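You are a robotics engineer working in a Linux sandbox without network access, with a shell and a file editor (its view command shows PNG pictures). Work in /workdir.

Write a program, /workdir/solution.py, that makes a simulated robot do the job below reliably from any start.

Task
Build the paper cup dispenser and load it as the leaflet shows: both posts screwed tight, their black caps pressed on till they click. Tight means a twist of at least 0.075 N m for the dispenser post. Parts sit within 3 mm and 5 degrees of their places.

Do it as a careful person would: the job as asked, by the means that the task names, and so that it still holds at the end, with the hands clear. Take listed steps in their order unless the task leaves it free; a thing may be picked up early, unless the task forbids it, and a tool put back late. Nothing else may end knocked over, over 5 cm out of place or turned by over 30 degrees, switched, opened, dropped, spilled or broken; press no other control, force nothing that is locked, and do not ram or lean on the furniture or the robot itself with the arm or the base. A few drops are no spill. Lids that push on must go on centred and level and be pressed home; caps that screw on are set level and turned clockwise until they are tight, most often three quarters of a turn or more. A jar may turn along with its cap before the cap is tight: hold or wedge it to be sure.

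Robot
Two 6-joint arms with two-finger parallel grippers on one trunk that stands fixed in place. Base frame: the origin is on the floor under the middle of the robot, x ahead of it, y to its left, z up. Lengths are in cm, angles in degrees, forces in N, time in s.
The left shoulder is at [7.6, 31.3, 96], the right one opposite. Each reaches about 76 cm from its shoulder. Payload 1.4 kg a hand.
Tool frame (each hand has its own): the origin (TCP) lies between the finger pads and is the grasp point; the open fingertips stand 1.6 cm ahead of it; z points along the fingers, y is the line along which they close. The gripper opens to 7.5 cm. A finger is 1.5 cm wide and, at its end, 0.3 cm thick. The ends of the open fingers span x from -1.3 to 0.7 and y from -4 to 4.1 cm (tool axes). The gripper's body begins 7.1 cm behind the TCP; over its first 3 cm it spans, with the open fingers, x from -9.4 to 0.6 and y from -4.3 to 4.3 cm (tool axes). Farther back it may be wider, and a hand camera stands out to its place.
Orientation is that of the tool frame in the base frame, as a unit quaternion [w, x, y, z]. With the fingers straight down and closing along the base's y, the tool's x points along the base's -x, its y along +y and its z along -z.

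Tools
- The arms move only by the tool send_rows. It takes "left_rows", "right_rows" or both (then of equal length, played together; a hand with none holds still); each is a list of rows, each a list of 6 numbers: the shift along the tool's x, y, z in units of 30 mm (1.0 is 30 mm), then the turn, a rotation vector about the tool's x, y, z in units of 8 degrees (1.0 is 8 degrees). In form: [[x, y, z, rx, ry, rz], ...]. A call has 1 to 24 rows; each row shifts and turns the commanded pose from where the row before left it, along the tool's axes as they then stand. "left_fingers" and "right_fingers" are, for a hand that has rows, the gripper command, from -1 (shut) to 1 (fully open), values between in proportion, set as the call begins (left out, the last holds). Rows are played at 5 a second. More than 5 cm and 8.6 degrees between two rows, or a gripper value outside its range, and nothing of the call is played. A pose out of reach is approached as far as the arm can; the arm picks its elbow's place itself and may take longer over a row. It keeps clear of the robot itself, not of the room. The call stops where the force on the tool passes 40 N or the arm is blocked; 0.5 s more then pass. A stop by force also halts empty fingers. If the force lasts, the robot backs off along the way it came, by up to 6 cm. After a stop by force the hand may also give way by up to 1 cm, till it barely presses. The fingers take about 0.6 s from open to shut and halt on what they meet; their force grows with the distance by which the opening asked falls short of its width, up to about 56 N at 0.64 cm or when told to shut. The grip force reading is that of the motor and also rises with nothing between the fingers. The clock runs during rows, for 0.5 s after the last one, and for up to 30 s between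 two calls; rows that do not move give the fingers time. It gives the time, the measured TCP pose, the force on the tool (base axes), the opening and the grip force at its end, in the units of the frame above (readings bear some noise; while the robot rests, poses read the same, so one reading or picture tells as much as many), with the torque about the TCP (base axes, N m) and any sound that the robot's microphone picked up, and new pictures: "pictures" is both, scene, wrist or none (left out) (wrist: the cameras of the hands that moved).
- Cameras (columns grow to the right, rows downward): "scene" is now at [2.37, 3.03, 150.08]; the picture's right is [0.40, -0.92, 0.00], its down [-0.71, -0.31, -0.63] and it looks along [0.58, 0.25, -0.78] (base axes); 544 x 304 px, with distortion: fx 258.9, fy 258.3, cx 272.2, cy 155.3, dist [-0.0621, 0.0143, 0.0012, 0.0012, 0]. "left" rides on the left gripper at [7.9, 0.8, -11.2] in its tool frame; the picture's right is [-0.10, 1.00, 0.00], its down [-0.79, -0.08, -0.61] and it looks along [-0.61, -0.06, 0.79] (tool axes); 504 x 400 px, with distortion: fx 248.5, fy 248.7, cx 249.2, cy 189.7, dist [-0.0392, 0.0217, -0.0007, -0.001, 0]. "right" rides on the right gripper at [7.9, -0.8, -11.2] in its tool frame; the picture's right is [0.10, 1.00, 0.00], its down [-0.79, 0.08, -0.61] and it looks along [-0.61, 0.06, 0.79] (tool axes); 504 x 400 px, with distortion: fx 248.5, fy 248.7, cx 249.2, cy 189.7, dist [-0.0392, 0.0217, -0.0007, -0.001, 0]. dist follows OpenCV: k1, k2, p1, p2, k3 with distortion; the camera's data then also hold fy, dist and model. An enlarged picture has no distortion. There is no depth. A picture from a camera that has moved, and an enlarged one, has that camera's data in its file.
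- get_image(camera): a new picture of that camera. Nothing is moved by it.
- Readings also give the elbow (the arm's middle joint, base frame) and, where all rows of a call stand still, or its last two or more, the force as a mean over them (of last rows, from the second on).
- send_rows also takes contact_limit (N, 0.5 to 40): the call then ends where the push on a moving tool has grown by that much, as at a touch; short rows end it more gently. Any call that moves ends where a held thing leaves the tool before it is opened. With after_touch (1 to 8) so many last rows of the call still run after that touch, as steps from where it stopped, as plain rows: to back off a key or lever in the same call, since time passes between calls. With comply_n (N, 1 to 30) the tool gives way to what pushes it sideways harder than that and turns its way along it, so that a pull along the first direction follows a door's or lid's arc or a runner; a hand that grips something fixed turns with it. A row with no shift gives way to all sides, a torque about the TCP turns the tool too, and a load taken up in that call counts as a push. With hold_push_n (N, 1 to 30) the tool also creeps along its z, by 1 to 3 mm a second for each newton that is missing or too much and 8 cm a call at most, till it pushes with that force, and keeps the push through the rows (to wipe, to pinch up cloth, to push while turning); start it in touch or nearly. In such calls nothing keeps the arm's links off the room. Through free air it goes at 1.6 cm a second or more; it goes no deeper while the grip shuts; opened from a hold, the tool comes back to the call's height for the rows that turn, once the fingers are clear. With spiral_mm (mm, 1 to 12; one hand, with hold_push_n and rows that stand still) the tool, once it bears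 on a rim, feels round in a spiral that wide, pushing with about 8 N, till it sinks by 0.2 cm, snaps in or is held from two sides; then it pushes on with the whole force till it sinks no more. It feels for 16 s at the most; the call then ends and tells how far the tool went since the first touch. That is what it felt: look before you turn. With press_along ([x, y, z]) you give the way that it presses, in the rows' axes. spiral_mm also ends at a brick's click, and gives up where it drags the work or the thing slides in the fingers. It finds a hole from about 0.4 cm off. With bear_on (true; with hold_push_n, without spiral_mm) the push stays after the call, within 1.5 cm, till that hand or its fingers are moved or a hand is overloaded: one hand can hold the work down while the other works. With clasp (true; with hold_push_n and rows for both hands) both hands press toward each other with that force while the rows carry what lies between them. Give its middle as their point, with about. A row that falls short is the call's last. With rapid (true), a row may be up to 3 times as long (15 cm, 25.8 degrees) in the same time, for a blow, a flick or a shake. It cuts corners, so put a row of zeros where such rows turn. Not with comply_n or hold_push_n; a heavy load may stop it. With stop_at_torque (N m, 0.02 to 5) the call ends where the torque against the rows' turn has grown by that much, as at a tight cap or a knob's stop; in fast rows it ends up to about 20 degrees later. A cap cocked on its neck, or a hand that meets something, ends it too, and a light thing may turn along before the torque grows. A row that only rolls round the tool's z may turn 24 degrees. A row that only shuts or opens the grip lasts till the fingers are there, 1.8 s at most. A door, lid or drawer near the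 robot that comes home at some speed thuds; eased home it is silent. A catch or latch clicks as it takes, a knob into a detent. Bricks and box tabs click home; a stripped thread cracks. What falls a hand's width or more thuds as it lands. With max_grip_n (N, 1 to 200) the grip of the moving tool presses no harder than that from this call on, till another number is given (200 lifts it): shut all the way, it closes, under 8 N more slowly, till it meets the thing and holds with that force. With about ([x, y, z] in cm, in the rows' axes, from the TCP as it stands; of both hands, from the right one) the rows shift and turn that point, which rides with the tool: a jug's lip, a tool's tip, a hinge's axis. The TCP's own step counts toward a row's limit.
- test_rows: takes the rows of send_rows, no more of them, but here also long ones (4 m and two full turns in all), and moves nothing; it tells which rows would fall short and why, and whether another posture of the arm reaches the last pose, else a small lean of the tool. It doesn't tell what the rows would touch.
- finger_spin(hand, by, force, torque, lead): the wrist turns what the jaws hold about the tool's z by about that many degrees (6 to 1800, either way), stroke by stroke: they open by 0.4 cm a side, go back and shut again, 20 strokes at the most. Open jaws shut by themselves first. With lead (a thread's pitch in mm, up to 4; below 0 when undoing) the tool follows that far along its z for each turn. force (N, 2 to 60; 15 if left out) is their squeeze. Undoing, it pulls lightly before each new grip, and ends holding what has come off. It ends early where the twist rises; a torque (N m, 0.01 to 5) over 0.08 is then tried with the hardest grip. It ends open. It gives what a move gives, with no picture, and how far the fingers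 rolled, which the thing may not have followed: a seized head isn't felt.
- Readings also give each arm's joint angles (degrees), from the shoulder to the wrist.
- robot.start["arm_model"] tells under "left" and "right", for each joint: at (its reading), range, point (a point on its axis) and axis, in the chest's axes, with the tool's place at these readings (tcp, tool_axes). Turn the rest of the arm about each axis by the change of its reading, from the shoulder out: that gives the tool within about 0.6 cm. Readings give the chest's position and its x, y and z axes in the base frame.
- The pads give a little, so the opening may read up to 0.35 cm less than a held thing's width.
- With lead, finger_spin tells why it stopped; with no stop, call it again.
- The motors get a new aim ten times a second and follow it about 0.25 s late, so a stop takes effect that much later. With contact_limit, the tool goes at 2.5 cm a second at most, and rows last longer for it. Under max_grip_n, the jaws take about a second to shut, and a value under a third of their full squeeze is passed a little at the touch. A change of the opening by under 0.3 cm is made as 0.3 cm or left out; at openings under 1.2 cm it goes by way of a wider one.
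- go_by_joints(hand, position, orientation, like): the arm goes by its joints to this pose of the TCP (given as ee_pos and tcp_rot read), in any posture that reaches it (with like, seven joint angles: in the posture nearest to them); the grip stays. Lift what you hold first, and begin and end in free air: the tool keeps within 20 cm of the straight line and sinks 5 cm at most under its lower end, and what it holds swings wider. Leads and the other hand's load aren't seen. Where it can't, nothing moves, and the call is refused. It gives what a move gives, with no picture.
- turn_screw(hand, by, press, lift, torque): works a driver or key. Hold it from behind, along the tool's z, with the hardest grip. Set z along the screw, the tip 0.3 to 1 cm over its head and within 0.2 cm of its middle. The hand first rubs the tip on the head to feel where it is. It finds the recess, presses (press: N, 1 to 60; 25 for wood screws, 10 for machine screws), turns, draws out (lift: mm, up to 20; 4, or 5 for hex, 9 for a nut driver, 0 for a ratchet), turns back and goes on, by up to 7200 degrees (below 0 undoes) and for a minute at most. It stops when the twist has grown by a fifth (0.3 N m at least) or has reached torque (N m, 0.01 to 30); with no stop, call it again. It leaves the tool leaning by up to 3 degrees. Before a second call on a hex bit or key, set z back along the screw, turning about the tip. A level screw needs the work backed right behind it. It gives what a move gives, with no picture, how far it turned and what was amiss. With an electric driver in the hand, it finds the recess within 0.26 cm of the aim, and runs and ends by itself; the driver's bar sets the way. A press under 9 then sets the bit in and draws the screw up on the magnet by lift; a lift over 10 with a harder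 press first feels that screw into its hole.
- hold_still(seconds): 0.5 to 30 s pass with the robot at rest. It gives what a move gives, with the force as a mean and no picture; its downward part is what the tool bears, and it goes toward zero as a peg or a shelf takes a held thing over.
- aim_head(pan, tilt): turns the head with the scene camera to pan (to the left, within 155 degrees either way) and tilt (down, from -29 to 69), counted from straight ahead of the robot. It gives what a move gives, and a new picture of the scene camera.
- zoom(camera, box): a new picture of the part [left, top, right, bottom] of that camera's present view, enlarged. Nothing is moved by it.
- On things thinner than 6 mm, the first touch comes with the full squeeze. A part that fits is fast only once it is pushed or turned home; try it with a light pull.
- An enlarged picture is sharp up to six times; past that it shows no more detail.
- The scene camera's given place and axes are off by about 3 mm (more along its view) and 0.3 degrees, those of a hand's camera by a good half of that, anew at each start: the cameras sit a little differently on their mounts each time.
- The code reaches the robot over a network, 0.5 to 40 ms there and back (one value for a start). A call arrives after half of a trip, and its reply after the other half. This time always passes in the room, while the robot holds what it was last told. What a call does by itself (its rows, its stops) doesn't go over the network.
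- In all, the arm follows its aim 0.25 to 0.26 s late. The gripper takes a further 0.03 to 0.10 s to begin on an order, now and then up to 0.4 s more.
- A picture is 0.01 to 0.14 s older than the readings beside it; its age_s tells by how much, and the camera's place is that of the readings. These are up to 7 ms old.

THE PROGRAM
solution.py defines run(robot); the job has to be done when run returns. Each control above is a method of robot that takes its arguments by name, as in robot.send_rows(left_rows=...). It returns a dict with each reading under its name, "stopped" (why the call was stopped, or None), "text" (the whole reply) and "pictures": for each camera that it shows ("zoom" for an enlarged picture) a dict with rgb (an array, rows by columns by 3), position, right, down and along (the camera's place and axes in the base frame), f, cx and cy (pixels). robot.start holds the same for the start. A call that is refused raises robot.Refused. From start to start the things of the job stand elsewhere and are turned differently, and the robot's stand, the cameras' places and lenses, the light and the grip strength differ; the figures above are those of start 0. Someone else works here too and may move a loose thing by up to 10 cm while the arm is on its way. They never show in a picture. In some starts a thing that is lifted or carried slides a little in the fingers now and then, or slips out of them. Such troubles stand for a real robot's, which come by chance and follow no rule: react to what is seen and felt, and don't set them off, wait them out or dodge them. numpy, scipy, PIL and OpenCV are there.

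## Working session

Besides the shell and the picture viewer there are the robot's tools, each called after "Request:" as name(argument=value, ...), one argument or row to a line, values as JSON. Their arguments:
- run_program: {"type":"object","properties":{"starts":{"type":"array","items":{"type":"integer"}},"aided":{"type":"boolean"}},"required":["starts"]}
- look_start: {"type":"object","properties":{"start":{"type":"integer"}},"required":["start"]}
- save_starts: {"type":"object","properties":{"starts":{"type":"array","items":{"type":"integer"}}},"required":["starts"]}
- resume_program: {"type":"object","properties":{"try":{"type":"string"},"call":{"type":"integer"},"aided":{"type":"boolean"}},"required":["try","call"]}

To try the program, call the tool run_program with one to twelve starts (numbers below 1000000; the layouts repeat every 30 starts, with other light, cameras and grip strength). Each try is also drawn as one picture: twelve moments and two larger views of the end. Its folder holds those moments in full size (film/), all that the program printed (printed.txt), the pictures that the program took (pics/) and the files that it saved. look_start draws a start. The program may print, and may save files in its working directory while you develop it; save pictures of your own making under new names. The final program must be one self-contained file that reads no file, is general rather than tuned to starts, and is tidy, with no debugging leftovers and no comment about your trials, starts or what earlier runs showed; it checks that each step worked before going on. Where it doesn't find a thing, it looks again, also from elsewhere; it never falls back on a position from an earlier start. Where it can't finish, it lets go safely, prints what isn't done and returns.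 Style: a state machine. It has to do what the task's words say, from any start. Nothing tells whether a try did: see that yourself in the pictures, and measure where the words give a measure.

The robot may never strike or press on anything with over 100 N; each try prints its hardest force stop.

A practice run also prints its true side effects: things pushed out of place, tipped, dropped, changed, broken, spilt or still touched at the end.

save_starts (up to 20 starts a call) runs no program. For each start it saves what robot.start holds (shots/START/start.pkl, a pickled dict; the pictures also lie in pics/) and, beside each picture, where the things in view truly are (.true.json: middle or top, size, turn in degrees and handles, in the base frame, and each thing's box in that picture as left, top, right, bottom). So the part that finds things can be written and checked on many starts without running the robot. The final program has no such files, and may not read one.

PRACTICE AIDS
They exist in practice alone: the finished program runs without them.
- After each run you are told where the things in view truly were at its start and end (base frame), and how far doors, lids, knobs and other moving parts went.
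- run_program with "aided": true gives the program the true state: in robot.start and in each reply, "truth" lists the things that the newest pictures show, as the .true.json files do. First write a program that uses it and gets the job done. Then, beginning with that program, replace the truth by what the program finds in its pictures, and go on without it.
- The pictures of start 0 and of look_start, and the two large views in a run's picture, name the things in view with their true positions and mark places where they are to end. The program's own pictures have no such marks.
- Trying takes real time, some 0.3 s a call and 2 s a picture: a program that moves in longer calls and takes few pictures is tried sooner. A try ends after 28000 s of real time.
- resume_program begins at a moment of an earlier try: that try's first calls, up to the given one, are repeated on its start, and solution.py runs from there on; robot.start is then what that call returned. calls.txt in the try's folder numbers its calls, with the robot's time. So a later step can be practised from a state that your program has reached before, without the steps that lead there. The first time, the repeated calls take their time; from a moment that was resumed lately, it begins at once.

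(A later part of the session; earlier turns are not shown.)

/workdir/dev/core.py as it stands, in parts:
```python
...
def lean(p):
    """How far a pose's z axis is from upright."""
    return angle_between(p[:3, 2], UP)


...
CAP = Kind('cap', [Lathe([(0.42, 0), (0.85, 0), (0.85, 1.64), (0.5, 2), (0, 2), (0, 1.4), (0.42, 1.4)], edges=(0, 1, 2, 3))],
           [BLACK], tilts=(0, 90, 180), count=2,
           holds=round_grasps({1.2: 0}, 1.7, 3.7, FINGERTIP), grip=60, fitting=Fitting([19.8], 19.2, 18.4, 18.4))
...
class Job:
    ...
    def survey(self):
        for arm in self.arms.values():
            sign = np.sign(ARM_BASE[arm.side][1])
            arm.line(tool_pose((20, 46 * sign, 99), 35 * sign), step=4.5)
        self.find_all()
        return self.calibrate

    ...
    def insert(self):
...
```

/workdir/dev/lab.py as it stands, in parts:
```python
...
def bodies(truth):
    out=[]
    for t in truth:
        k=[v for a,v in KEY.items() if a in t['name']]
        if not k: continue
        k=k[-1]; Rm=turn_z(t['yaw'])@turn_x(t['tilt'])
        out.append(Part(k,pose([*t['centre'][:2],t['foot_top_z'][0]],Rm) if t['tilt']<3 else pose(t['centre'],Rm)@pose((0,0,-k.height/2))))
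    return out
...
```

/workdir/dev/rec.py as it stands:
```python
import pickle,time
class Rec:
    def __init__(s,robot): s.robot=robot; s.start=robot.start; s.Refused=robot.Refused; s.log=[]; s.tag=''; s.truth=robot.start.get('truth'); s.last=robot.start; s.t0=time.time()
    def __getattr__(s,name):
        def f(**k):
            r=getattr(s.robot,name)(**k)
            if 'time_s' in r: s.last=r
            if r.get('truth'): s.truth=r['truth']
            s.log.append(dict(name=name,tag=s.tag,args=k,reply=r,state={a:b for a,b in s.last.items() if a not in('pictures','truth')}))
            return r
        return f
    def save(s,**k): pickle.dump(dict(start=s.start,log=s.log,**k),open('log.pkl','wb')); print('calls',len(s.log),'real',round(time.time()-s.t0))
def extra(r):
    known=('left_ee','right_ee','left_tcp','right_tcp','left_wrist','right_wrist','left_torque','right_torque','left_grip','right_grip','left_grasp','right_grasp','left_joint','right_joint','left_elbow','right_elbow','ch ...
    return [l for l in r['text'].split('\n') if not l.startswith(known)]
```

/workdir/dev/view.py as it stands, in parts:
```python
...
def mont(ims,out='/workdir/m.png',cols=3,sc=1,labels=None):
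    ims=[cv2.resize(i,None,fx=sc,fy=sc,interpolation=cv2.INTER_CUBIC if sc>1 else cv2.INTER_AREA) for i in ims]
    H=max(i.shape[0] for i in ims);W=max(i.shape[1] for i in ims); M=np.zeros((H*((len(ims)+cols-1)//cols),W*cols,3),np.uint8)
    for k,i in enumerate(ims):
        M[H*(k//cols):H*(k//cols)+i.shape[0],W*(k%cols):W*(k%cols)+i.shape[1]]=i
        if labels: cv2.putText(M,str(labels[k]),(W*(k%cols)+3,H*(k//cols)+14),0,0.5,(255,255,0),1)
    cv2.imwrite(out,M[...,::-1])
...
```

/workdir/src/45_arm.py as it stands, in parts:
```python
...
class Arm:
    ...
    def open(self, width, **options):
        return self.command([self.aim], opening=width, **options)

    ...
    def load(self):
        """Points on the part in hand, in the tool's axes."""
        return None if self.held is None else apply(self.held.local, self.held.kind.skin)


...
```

Request:
run_program(
  starts=[62,63,64,65,66,68,69,70,71,78,84,89],
  aided=true,
)

```text
start 62: the program ran to its end; ended at 6 s after 29 calls; force stops 0; side effects: none; picture: runs/022_start62/film.png
truly, at the start (base frame, cm): dispenser foot middle [52.7, 13.2, 74.1], turned -83.0 degrees; blue ring plate middle [49.3, 42.0, 75.0], turned 0.0 degrees; rubber collar middle [52.3, 31.0, 74.9], turned -90.0 degrees; clear dispenser tube middle [70.2, 28.2, 78.0], turned -86.0 degrees; white ring plate middle [49.3, -19.0, 75.0], turned 0.0 degrees; tasting cup stack middle [69.0, -8.1, 78.6], turned -108.0 degrees; dispenser lid middle [52.3, -8.0, 75.2], turned -90.0 degrees; dispenser post middle [62.8, 43.5, 83.1], turned -90.0 degrees; dispenser post middle [62.8, -20.5, 83.1], turned -90.0 degrees; post cap middle [48.0, 23.9, 73.8], turned -174.0 degrees; post cap middle [50.8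, 1.5, 74.0], turned -133.0 degrees; first dispenser parts board middle [53.3, 36.5, 73.9], turned -90.0 degrees
truly, at the end (base frame, cm): dispenser foot middle [52.7, 13.2, 74.1], turned -83.0 degrees; blue ring plate middle [49.3, 42.0, 75.0], turned 0.0 degrees; rubber collar middle [52.3, 31.0, 74.9], turned -90.0 degrees; clear dispenser tube middle [70.2, 28.2, 78.0], turned -86.0 degrees; white ring plate middle [49.3, -19.0, 75.0], turned 0.0 degrees; tasting cup stack middle [69.0, -8.1, 78.6], turned -108.0 degrees; dispenser lid middle [52.3, -8.0, 75.2], turned -90.0 degrees; dispenser post middle [62.8, 43.5, 83.1], turned -90.0 degrees; dispenser post middle [62.8, -20.5, 83.1], turned -90.0 degrees; post cap middle [48.0, 23.9, 73.8], turned -174.0 degrees; post cap middle [50.8, 1.5, 74.0], turned -133.0 degrees; first dispenser parts board middle [53.3, 36.5, 73.9], turned -90.0 degrees

start 63: the program ran to its end; ended at 5 s after 32 calls; force stops 0; side effects: none; picture: runs/022_start63/film.png
truly, at the start (base frame, cm): dispenser foot middle [50.2, -2.1, 74.1], turned -85.0 degrees; blue ring plate middle [44.8, 31.5, 75.0], turned -2.0 degrees; rubber collar middle [47.4, 20.4, 74.9], turned -92.0 degrees; clear dispenser tube middle [64.8, 16.6, 78.4], turned -85.0 degrees; white ring plate middle [44.3, -29.0, 75.0], turned 0.0 degrees; tasting cup stack middle [61.2, -19.8, 79.4], turned 84.0 degrees; dispenser lid middle [47.1, -19.4, 75.2], turned 120.0 degrees; dispenser post middle [58.3, 32.6, 83.1], turned -92.0 degrees; dispenser post middle [57.8, -30.5, 83.1], turned -90.0 degrees; post cap middle [39.1, 17.0, 74.8], turned -178.0 degrees; post cap middle [39.9, -9.9, 73.8], turned 6.0 degrees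; second dispenser parts board middle [48.3, -23.5, 73.9], turned -90.0 degrees; first dispenser parts board middle [48.6, 25.9, 73.9], turned -92.0 degrees
truly, at the end (base frame, cm): dispenser foot middle [50.2, -2.1, 74.1], turned -85.0 degrees; blue ring plate middle [44.8, 31.5, 75.0], turned -2.0 degrees; rubber collar middle [47.4, 20.4, 74.9], turned -92.0 degrees; clear dispenser tube middle [64.8, 16.6, 78.4], turned -85.0 degrees; white ring plate middle [44.3, -29.0, 75.0], turned 0.0 degrees; tasting cup stack middle [61.2, -19.8, 79.4], turned 84.0 degrees; dispenser lid middle [47.1, -19.4, 75.2], turned 120.0 degrees; dispenser post middle [58.3, 32.6, 83.1], turned -92.0 degrees; dispenser post middle [57.8, -30.5, 83.1], turned -90.0 degrees; post cap middle [39.1, 17.0, 74.8], turned -178.0 degrees; post cap middle [39.9, -9.9, 73.8], turned 6.0 degrees; first dispenser parts board middle [48.6, 25.9, 73.9], turned -92.0 degrees; second dispenser parts board middle [48.3, -23.5, 73.9], turned -90.0 degrees

start 64: the program ran to its end; ended at 6 s after 32 calls; force stops 0; side effects: none; picture: runs/022_start64/film.png
truly, at the start (base frame, cm): dispenser foot middle [50.4, 7.7, 74.1], turned -98.0 degrees; blue ring plate middle [44.8, 35.8, 75.0], turned -3.0 degrees; rubber collar middle [45.6, 26.2, 74.9], turned -47.0 degrees; clear dispenser tube middle [68.3, 29.1, 75.7], turned 83.0 degrees; white ring plate middle [43.0, -24.0, 75.0], turned 0.0 degrees; tasting cup stack middle [54.7, -8.6, 79.4], turned 59.0 degrees; dispenser lid middle [46.4, -14.3, 75.2], turned 9.0 degrees; dispenser post middle [58.4, 36.6, 83.1], turned -93.0 degrees; dispenser post middle [56.5, -25.6, 83.1], turned -90.0 degrees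; post cap middle [40.8, 19.9, 74.8], turned -8.0 degrees; post cap middle [39.7, -4.0, 74.0], turned -30.0 degrees; second dispenser parts board middle [47.0, -18.5, 73.9], turned -90.0 degrees; first dispenser parts board middle [48.6, 30.1, 73.9], turned -93.0 degrees
truly, at the end (base frame, cm): dispenser foot middle [50.4, 7.7, 74.1], turned -98.0 degrees; blue ring plate middle [44.8, 35.8, 75.0], turned -3.0 degrees; rubber collar middle [45.6, 26.2, 74.9], turned -47.0 degrees; clear dispenser tube middle [68.3, 29.1, 75.7], turned 83.0 degrees; white ring plate middle [43.0, -24.0, 75.0], turned 0.0 degrees; tasting cup stack middle [54.7, -8.6, 79.4], turned 59.0 degrees; dispenser lid middle [46.4, -14.3, 75.2], turned 9.0 degrees; dispenser post middle [58.4, 36.6, 83.1], turned -93.0 degrees; dispenser post middle [56.5, -25.6, 83.1], turned -90.0 degrees; post cap middle [40.8, 19.9, 74.8], turned -8.0 degrees; post cap middle [39.7, -4.0, 74.0], turned -30.0 degrees; first dispenser parts board middle [48.6, 30.1, 73.9], turned -93.0 degrees; second dispenser parts board middle [47.0, -18.5, 73.9], turned -90.0 degrees

start 65: the program ran to its end; ended at 6 s after 32 calls; force stops 0; side effects: none; picture: runs/022_start65/film.png
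truly, at the start (base frame, cm): dispenser foot middle [44.4, 3.2, 74.1], turned -101.0 degrees; blue ring plate middle [39.3, 32.0, 75.0], turned 0.0 degrees; rubber collar middle [42.3, 21.0, 74.9], turned -90.0 degrees; clear dispenser tube middle [63.3, 32.3, 78.0], turned -46.0 degrees; white ring plate middle [37.2, -28.3, 75.0], turned -3.0 degrees; tasting cup stack middle [54.8, -1.7, 75.4], turned 176.0 degrees; dispenser lid middle [43.0, -19.0, 75.2], turned -75.0 degrees; dispenser post middle [52.8, 33.5, 83.1], turned -90.0 degrees; dispenser post middle [50.6, -30.5, 83.1], turned -93.0 degrees; post cap middle [28.5, 22.1, 74.0], turned 38.0 degrees; post cap middle [31.4, -18.9, 74.8], turned 34.0 degrees; second dispenser parts board middle [41.5, -23.0, 73.9], turned -93.0 degrees; first dispenser parts board middle [43.3, 26.5, 73.9], turned -90.0 degrees
truly, at the end (base frame, cm): dispenser foot middle [44.4, 3.2, 74.1], turned -101.0 degrees; blue ring plate middle [39.3, 32.0, 75.0], turned 0.0 degrees; rubber collar middle [42.3, 21.0, 74.9], turned -90.0 degrees; clear dispenser tube middle [63.3, 32.3, 78.0], turned -46.0 degrees; white ring plate middle [37.2, -28.3, 75.0], turned -3.0 degrees; tasting cup stack middle [54.8, -1.7, 75.4], turned 176.0 degrees; dispenser lid middle [43.0, -19.0, 75.2], turned -75.0 degrees; dispenser post middle [52.8, 33.5, 83.1], turned -90.0 degrees; dispenser post middle [50.6, -30.5, 83.1], turned -93.0 degrees; post cap middle [28.5, 22.1, 74.0], turned 38.0 degrees; post cap middle [31.4, -18.9, 74.8], turned 34.0 degrees; second dispenser parts board middle [41.5, -23.0, 73.9], turned -93.0 degrees; first dispenser parts board middle [43.3, 26.5, 73.9], turned -90.0 degrees

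start 66: the program ran to its end; ended at 5 s after 29 calls; force stops 0; side effects: none; picture: runs/022_start66/film.png
truly, at the start (base frame, cm): dispenser foot middle [41.0, 11.0, 74.1], turned -94.0 degrees; blue ring plate middle [39.7, 41.4, 75.0], turned 2.0 degrees; rubber collar middle [40.0, 32.6, 74.9], turned 89.0 degrees; clear dispenser tube middle [56.8, 34.8, 78.8], turned 85.0 degrees; white ring plate middle [39.3, -19.0, 75.0], turned 0.0 degrees; tasting cup stack middle [63.2, -14.2, 78.6], turned -178.0 degrees; dispenser lid middle [40.4, -7.2, 75.2], turned -76.0 degrees; dispenser post middle [53.1, 43.5, 83.1], turned -88.0 degrees; dispenser post middle [52.8, -20.5, 83.1], turned -90.0 degrees; post cap middle [29.4, 34.5, 73.8], turned -93.0 degrees; post cap middle [28.6, -13.3, 74.0], turned 128.0 degrees; second dispenser parts board middle [43.3, -13.5, 73.9], turned -90.0 degrees; first dispenser parts board middle [43.9, 36.1, 73.9], turned -88.0 degrees
truly, at the end (base frame, cm): dispenser foot middle [41.0, 11.0, 74.1], turned -94.0 degrees; blue ring plate middle [39.7, 41.4, 75.0], turned 2.0 degrees; rubber collar middle [40.0, 32.6, 74.9], turned 89.0 degrees; clear dispenser tube middle [56.8, 34.8, 78.8], turned 85.0 degrees; white ring plate middle [39.3, -19.0, 75.0], turned 0.0 degrees; tasting cup stack middle [63.2, -14.2, 78.6], turned -178.0 degrees; dispenser lid middle [40.4, -7.2, 75.2], turned -76.0 degrees; dispenser post middle [53.1, 43.5, 83.1], turned -88.0 degrees; dispenser post middle [52.8, -20.5, 83.1], turned -90.0 degrees; post cap middle [29.4, 34.5, 73.8], turned -93.0 degrees; post cap middle [28.6, -13.3, 74.0], turned 128.0 degrees; first dispenser parts board middle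 [43.9, 36.1, 73.9], turned -88.0 degrees

start 68: the program ran to its end; ended at 6 s after 32 calls; force stops 0; side effects: none; picture: runs/022_start68/film.png
truly, at the start (base frame, cm): dispenser foot middle [52.8, 2.0, 74.1], turned -69.0 degrees; blue ring plate middle [49.2, 31.2, 75.0], turned 0.0 degrees; rubber collar middle [50.0, 21.2, 74.9], turned 26.0 degrees; clear dispenser tube middle [70.8, 11.8, 75.7], turned 50.0 degrees; white ring plate middle [49.3, -29.0, 75.0], turned 0.0 degrees; tasting cup stack middle [63.0, -16.6, 79.4], turned 118.0 degrees; dispenser lid middle [52.3, -18.0, 75.2], turned -90.0 degrees; dispenser post middle [62.7, 32.7, 83.1], turned -90.0 degrees; dispenser post middle [62.8, -30.5, 83.1], turned -90.0 degrees; post cap middle [38.0, 17.0, 73.8], turned 82.0 degrees; post cap middle [38.2, -18.6, 73.8], turned -94.0 degrees; second dispenser parts board middle [53.3, -23.5, 73.9], turned -90.0 degrees; first dispenser parts board middle [53.2, 25.7, 73.9], turned -90.0 degrees
truly, at the end (base frame, cm): dispenser foot middle [52.8, 2.0, 74.1], turned -69.0 degrees; blue ring plate middle [49.2, 31.2, 75.0], turned 0.0 degrees; rubber collar middle [50.0, 21.2, 74.9], turned 26.0 degrees; clear dispenser tube middle [70.8, 11.8, 75.7], turned 50.0 degrees; white ring plate middle [49.3, -29.0, 75.0], turned 0.0 degrees; tasting cup stack middle [63.0, -16.6, 79.4], turned 118.0 degrees; dispenser lid middle [52.3, -18.0, 75.2], turned -90.0 degrees; dispenser post middle [62.7, 32.7, 83.1], turned -90.0 degrees; dispenser post middle [62.8, -30.5, 83.1], turned -90.0 degrees; post cap middle [38.0, 17.0, 73.8], turned 82.0 degrees; post cap middle [38.2, -18.6, 73.8], turned -94.0 degrees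; first dispenser parts board middle [53.2, 25.7, 73.9], turned -90.0 degrees; second dispenser parts board middle [53.3, -23.5, 73.9], turned -90.0 degrees

start 69: the program ran to its end; ended at 6 s after 29 calls; force stops 0; side effects: none; picture: runs/022_start69/film.png
truly, at the start (base frame, cm): dispenser foot middle [47.6, 13.1, 74.1], turned -112.0 degrees; blue ring plate middle [44.3, 42.0, 75.0], turned 0.0 degrees; rubber collar middle [47.3, 31.0, 74.9], turned -90.0 degrees; clear dispenser tube middle [67.5, 33.2, 78.0], turned -55.0 degrees; white ring plate middle [44.3, -19.0, 75.0], turned 0.0 degrees; tasting cup stack middle [66.7, -3.5, 78.6], turned -127.0 degrees; dispenser lid middle [47.5, -9.9, 75.2], turned -98.0 degrees; dispenser post middle [57.8, 43.5, 83.1], turned -90.0 degrees; dispenser post middle [57.8, -20.5, 83.1], turned -90.0 degrees; post cap middle [32.9, 33.0, 73.8], turned 81.0 degrees; post cap middle [36.0, 0.2, 74.0], turned 82.0 degrees; second dispenser parts board middle [48.3, -13.5, 73.9], turned -90.0 degrees; first dispenser parts board middle [48.3, 36.5, 73.9], turned -90.0 degrees
truly, at the end (base frame, cm): dispenser foot middle [47.6, 13.1, 74.1], turned -112.0 degrees; blue ring plate middle [44.3, 42.0, 75.0], turned 0.0 degrees; rubber collar middle [47.3, 31.0, 74.9], turned -90.0 degrees; clear dispenser tube middle [67.5, 33.2, 78.0], turned -55.0 degrees; white ring plate middle [44.3, -19.0, 75.0], turned 0.0 degrees; tasting cup stack middle [66.7, -3.5, 78.6], turned -127.0 degrees; dispenser lid middle [47.5, -9.9, 75.2], turned -98.0 degrees; dispenser post middle [57.8, 43.5, 83.1], turned -90.0 degrees; dispenser post middle [57.8, -20.5, 83.1], turned -90.0 degrees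; post cap middle [32.9, 33.0, 73.8], turned 81.0 degrees; post cap middle [36.0, 0.2, 74.0], turned 82.0 degrees; first dispenser parts board middle [48.3, 36.5, 73.9], turned -90.0 degrees

start 70: the program ran to its end; ended at 6 s after 29 calls; force stops 0; side effects: none; picture: runs/022_start70/film.png
truly, at the start (base frame, cm): dispenser foot middle [43.5, 4.4, 74.1], turned -58.0 degrees; blue ring plate middle [39.3, 32.0, 75.0], turned 0.0 degrees; rubber collar middle [46.6, 21.4, 74.9], turned 31.0 degrees; clear dispenser tube middle [66.7, 19.8, 78.0], turned 149.0 degrees; white ring plate middle [37.8, -28.7, 75.0], turned -1.0 degrees; tasting cup stack middle [53.3, -23.1, 79.4], turned -42.0 degrees; dispenser lid middle [42.8, -18.6, 75.2], turned 52.0 degrees; dispenser post middle [52.8, 33.5, 83.1], turned -90.0 degrees; post cap middle [28.3, 20.8, 74.0], turned -150.0 degrees; post cap middle [39.7, -10.6, 73.8], turned 178.0 degrees; first dispenser parts board middle [43.3, 26.5, 73.9], turned -90.0 degrees; second dispenser parts board middle [41.9, -23.3, 73.9], turned -91.0 degrees
truly, at the end (base frame, cm): dispenser foot middle [43.5, 4.4, 74.1], turned -58.0 degrees; blue ring plate middle [39.3, 32.0, 75.0], turned 0.0 degrees; rubber collar middle [46.6, 21.4, 74.9], turned 31.0 degrees; clear dispenser tube middle [66.7, 19.8, 78.0], turned 149.0 degrees; white ring plate middle [37.8, -28.7, 75.0], turned -1.0 degrees; tasting cup stack middle [53.3, -23.1, 79.4], turned -42.0 degrees; dispenser lid middle [42.8, -18.6, 75.2], turned 52.0 degrees; dispenser post middle [52.8, 33.5, 83.1], turned -90.0 degrees; dispenser post middle [51.3, -30.5, 83.1], turned -91.0 degrees; post cap middle [28.3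, 20.8, 74.0], turned -150.0 degrees; post cap middle [39.7, -10.6, 73.8], turned 178.0 degrees; first dispenser parts board middle [43.3, 26.5, 73.9], turned -90.0 degrees; second dispenser parts board middle [41.9, -23.3, 73.9], turned -91.0 degrees

start 71: the program ran to its end; ended at 6 s after 32 calls; force stops 0; side effects: none; picture: runs/022_start71/film.png
truly, at the start (base frame, cm): dispenser foot middle [48.3, 11.1, 74.1], turned -80.0 degrees; blue ring plate middle [44.1, 40.9, 75.0], turned 4.0 degrees; rubber collar middle [45.9, 31.1, 74.9], turned 167.0 degrees; clear dispenser tube middle [68.8, 25.5, 75.7], turned -108.0 degrees; white ring plate middle [44.3, -19.0, 75.0], turned 0.0 degrees; tasting cup stack middle [58.2, -5.2, 79.4], turned 117.0 degrees; dispenser lid middle [48.1, -11.1, 75.2], turned 178.0 degrees; dispenser post middle [57.4, 43.3, 83.1], turned -86.0 degrees; dispenser post middle [57.8, -20.5, 83.1], turned -90.0 degrees; post cap middle [35.1, 36.2, 74.8], turned -176.0 degrees; post cap middle [34.5, -0.8, 73.8], turned 18.0 degrees; second dispenser parts board middle [48.3, -13.5, 73.9], turned -90.0 degrees; first dispenser parts board middle [48.5, 35.7, 73.9], turned -86.0 degrees
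truly, at the end (base frame, cm): dispenser foot middle [48.3, 11.1, 74.1], turned -80.0 degrees; blue ring plate middle [44.1, 40.9, 75.0], turned 4.0 degrees; rubber collar middle [45.9, 31.1, 74.9], turned 167.0 degrees; clear dispenser tube middle [68.8, 25.5, 75.7], turned -108.0 degrees; white ring plate middle [44.3, -19.0, 75.0], turned 0.0 degrees; tasting cup stack middle [58.2, -5.2, 79.4], turned 117.0 degrees; dispenser lid middle [48.1, -11.1, 75.2], turned 178.0 degrees; dispenser post middle [57.4, 43.3, 83.1], turned -86.0 degrees; dispenser post middle [57.8, -20.5, 83.1], turned -90.0 degrees; post cap middle [35.1, 36.2, 74.8], turned -176.0 degrees; post cap middle [34.5, -0.8, 73.8], turned 18.0 degrees; first dispenser parts board middle [48.5, 35.7, 73.9], turned -86.0 degrees

start 78: the program ran to its end; ended at 7 s after 32 calls; force stops 0; side effects: none; picture: runs/022_start78/film.png
truly, at the start (base frame, cm): dispenser foot middle [46.9, -5.7, 74.1], turned -93.0 degrees; blue ring plate middle [44.3, 27.0, 75.0], turned 0.0 degrees; rubber collar middle [47.3, 16.0, 74.9], turned -90.0 degrees; clear dispenser tube middle [66.2, 16.8, 76.8], turned 69.0 degrees; white ring plate middle [43.8, -33.5, 75.0], turned 0.0 degrees; tasting cup stack middle [69.9, -29.2, 78.6], turned -158.0 degrees; dispenser lid middle [48.4, -22.5, 75.2], turned 127.0 degrees; dispenser post middle [57.8, 28.5, 83.1], turned -90.0 degrees; dispenser post middle [57.3, -35.0, 83.1], turned -90.0 degrees; post cap middle [33.4, 26.2, 73.8], turned 88.0 degrees; post cap middle [40.1, -18.3, 74.8], turned -30.0 degrees; second dispenser parts board middle [47.8, -28.0, 73.9], turned -90.0 degrees; first dispenser parts board middle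 [48.3, 21.5, 73.9], turned -90.0 degrees
truly, at the end (base frame, cm): dispenser foot middle [46.9, -5.7, 74.1], turned -93.0 degrees; blue ring plate middle [44.3, 27.0, 75.0], turned 0.0 degrees; rubber collar middle [47.3, 16.0, 74.9], turned -90.0 degrees; clear dispenser tube middle [66.2, 16.8, 76.8], turned 69.0 degrees; white ring plate middle [43.8, -33.5, 75.0], turned 0.0 degrees; tasting cup stack middle [69.9, -29.2, 78.6], turned -158.0 degrees; dispenser lid middle [48.4, -22.5, 75.2], turned 127.0 degrees; dispenser post middle [57.8, 28.5, 83.1], turned -90.0 degrees; dispenser post middle [57.3, -35.0, 83.1], turned -90.0 degrees; post cap middle [33.4, 26.2, 73.8], turned 88.0 degrees; post cap middle [40.1, -18.3, 74.8], turned -30.0 degrees; second dispenser parts board middle [47.8, -28.0, 73.9], turned -90.0 degrees; first dispenser parts board middle [48.3, 21.5, 73.9], turned -90.0 degrees

start 84: the program ran to its end; ended at 6 s after 32 calls; force stops 0; side effects: none; picture: runs/022_start84/film.png
truly, at the start (base frame, cm): dispenser foot middle [46.8, 13.0, 74.1], turned -89.0 degrees; blue ring plate middle [43.6, 41.9, 75.0], turned -3.0 degrees; rubber collar middle [42.8, 31.7, 74.9], turned 21.0 degrees; clear dispenser tube middle [55.3, 36.0, 78.8], turned 55.0 degrees; white ring plate middle [44.3, -19.0, 75.0], turned 0.0 degrees; tasting cup stack middle [56.3, 12.4, 75.4], turned -42.0 degrees; dispenser lid middle [41.3, -7.6, 75.2], turned -84.0 degrees; dispenser post middle [57.2, 42.7, 83.1], turned -93.0 degrees; dispenser post middle [57.8, -20.5, 83.1], turned -90.0 degrees; post cap middle [34.2, 26.3, 74.8], turned 138.0 degrees; post cap middle [35.5, -9.4, 74.8], turned -87.0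 degrees; second dispenser parts board middle [48.3, -13.5, 73.9], turned -90.0 degrees; first dispenser parts board middle [47.3, 36.2, 73.9], turned -93.0 degrees
truly, at the end (base frame, cm): dispenser foot middle [46.8, 13.0, 74.1], turned -89.0 degrees; blue ring plate middle [43.6, 41.9, 75.0], turned -3.0 degrees; rubber collar middle [42.8, 31.7, 74.9], turned 21.0 degrees; clear dispenser tube middle [55.3, 36.0, 78.8], turned 55.0 degrees; white ring plate middle [44.3, -19.0, 75.0], turned 0.0 degrees; tasting cup stack middle [56.3, 12.4, 75.4], turned -42.0 degrees; dispenser lid middle [41.3, -7.6, 75.2], turned -84.0 degrees; dispenser post middle [57.2, 42.7, 83.1], turned -93.0 degrees; dispenser post middle [57.8, -20.5, 83.1], turned -90.0 degrees; post cap middle [34.2, 26.3, 74.8], turned 138.0 degrees; post cap middle [35.5, -9.4, 74.8], turned -87.0 degrees; first dispenser parts board middle [47.3, 36.2, 73.9], turned -93.0 degrees

start 89: the program ran to its end; ended at 7 s after 32 calls; force stops 0; side effects: none; picture: runs/022_start89/film.png
truly, at the start (base frame, cm): dispenser foot middle [50.5, 12.2, 74.1], turned -86.0 degrees; blue ring plate middle [45.2, 46.2, 75.0], turned 2.0 degrees; rubber collar middle [42.6, 35.9, 74.9], turned -173.0 degrees; clear dispenser tube middle [62.3, 39.5, 78.8], turned -36.0 degrees; white ring plate middle [44.3, -14.0, 75.0], turned 0.0 degrees; tasting cup stack middle [66.9, -9.1, 76.5], turned -137.0 degrees; dispenser lid middle [44.7, -4.2, 75.2], turned -121.0 degrees; dispenser post middle [58.7, 48.1, 83.1], turned -88.0 degrees; dispenser post middle [57.8, -15.5, 83.1], turned -90.0 degrees; post cap middle [36.5, 41.1, 74.8], turned 161.0 degrees; post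 cap middle [33.1, -0.1, 73.8], turned -92.0 degrees; second dispenser parts board middle [48.3, -8.5, 73.9], turned -90.0 degrees; first dispenser parts board middle [49.4, 40.9, 73.9], turned -88.0 degrees
truly, at the end (base frame, cm): dispenser foot middle [50.5, 12.2, 74.1], turned -86.0 degrees; blue ring plate middle [45.2, 46.2, 75.0], turned 2.0 degrees; rubber collar middle [42.6, 35.9, 74.9], turned -173.0 degrees; clear dispenser tube middle [62.3, 39.5, 78.8], turned -36.0 degrees; white ring plate middle [44.3, -14.0, 75.0], turned 0.0 degrees; tasting cup stack middle [66.9, -9.1, 76.5], turned -137.0 degrees; dispenser lid middle [44.7, -4.2, 75.2], turned -121.0 degrees; dispenser post middle [58.7, 48.1, 83.1], turned -88.0 degrees; dispenser post middle [57.8, -15.5, 83.1], turned -90.0 degrees; post cap middle [36.5, 41.1, 74.8], turned 161.0 degrees; post cap middle [33.1, -0.1, 73.8], turned -92.0 degrees; first dispenser parts board middle [49.4, 40.9, 73.9], turned -88.0 degrees
```

```bash
cd /workdir && cat > t9.py <<'E'
import sys; sys.path.insert(0,'dev')
from lab import *
ims=[];lab=[]
for s in (63,78,89,84,68):
    S=pickle.load(open(f'runs/022_start{s}/survey.pkl','rb')); Bs=bodies(S['truth'])
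    for i,b in enumerate(Bs):
        if lean(b.pose)>3 and (b.kind is not CAP or s==68):
            for n in('scene','left','right'):
                d,c=S['pics'][n,i]; ims.append(cv2.resize((255*(d['rgb']/255.)**0.7).astype(np.uint8),None,fx=300/d['rgb'].shape[0]*0.85,fy=300/d['rgb'].shape[0]*0.85,interpolation=cv2.INTER_AREA)[:,(60 if n=='scene' else 0):][:,:325]); lab.append(f'{s} {b.name} {lean(b.pose):.0f} {n}')
mont(ims,cols=6,labels=lab)
E
python t9.py
```

```text
(no output)
```

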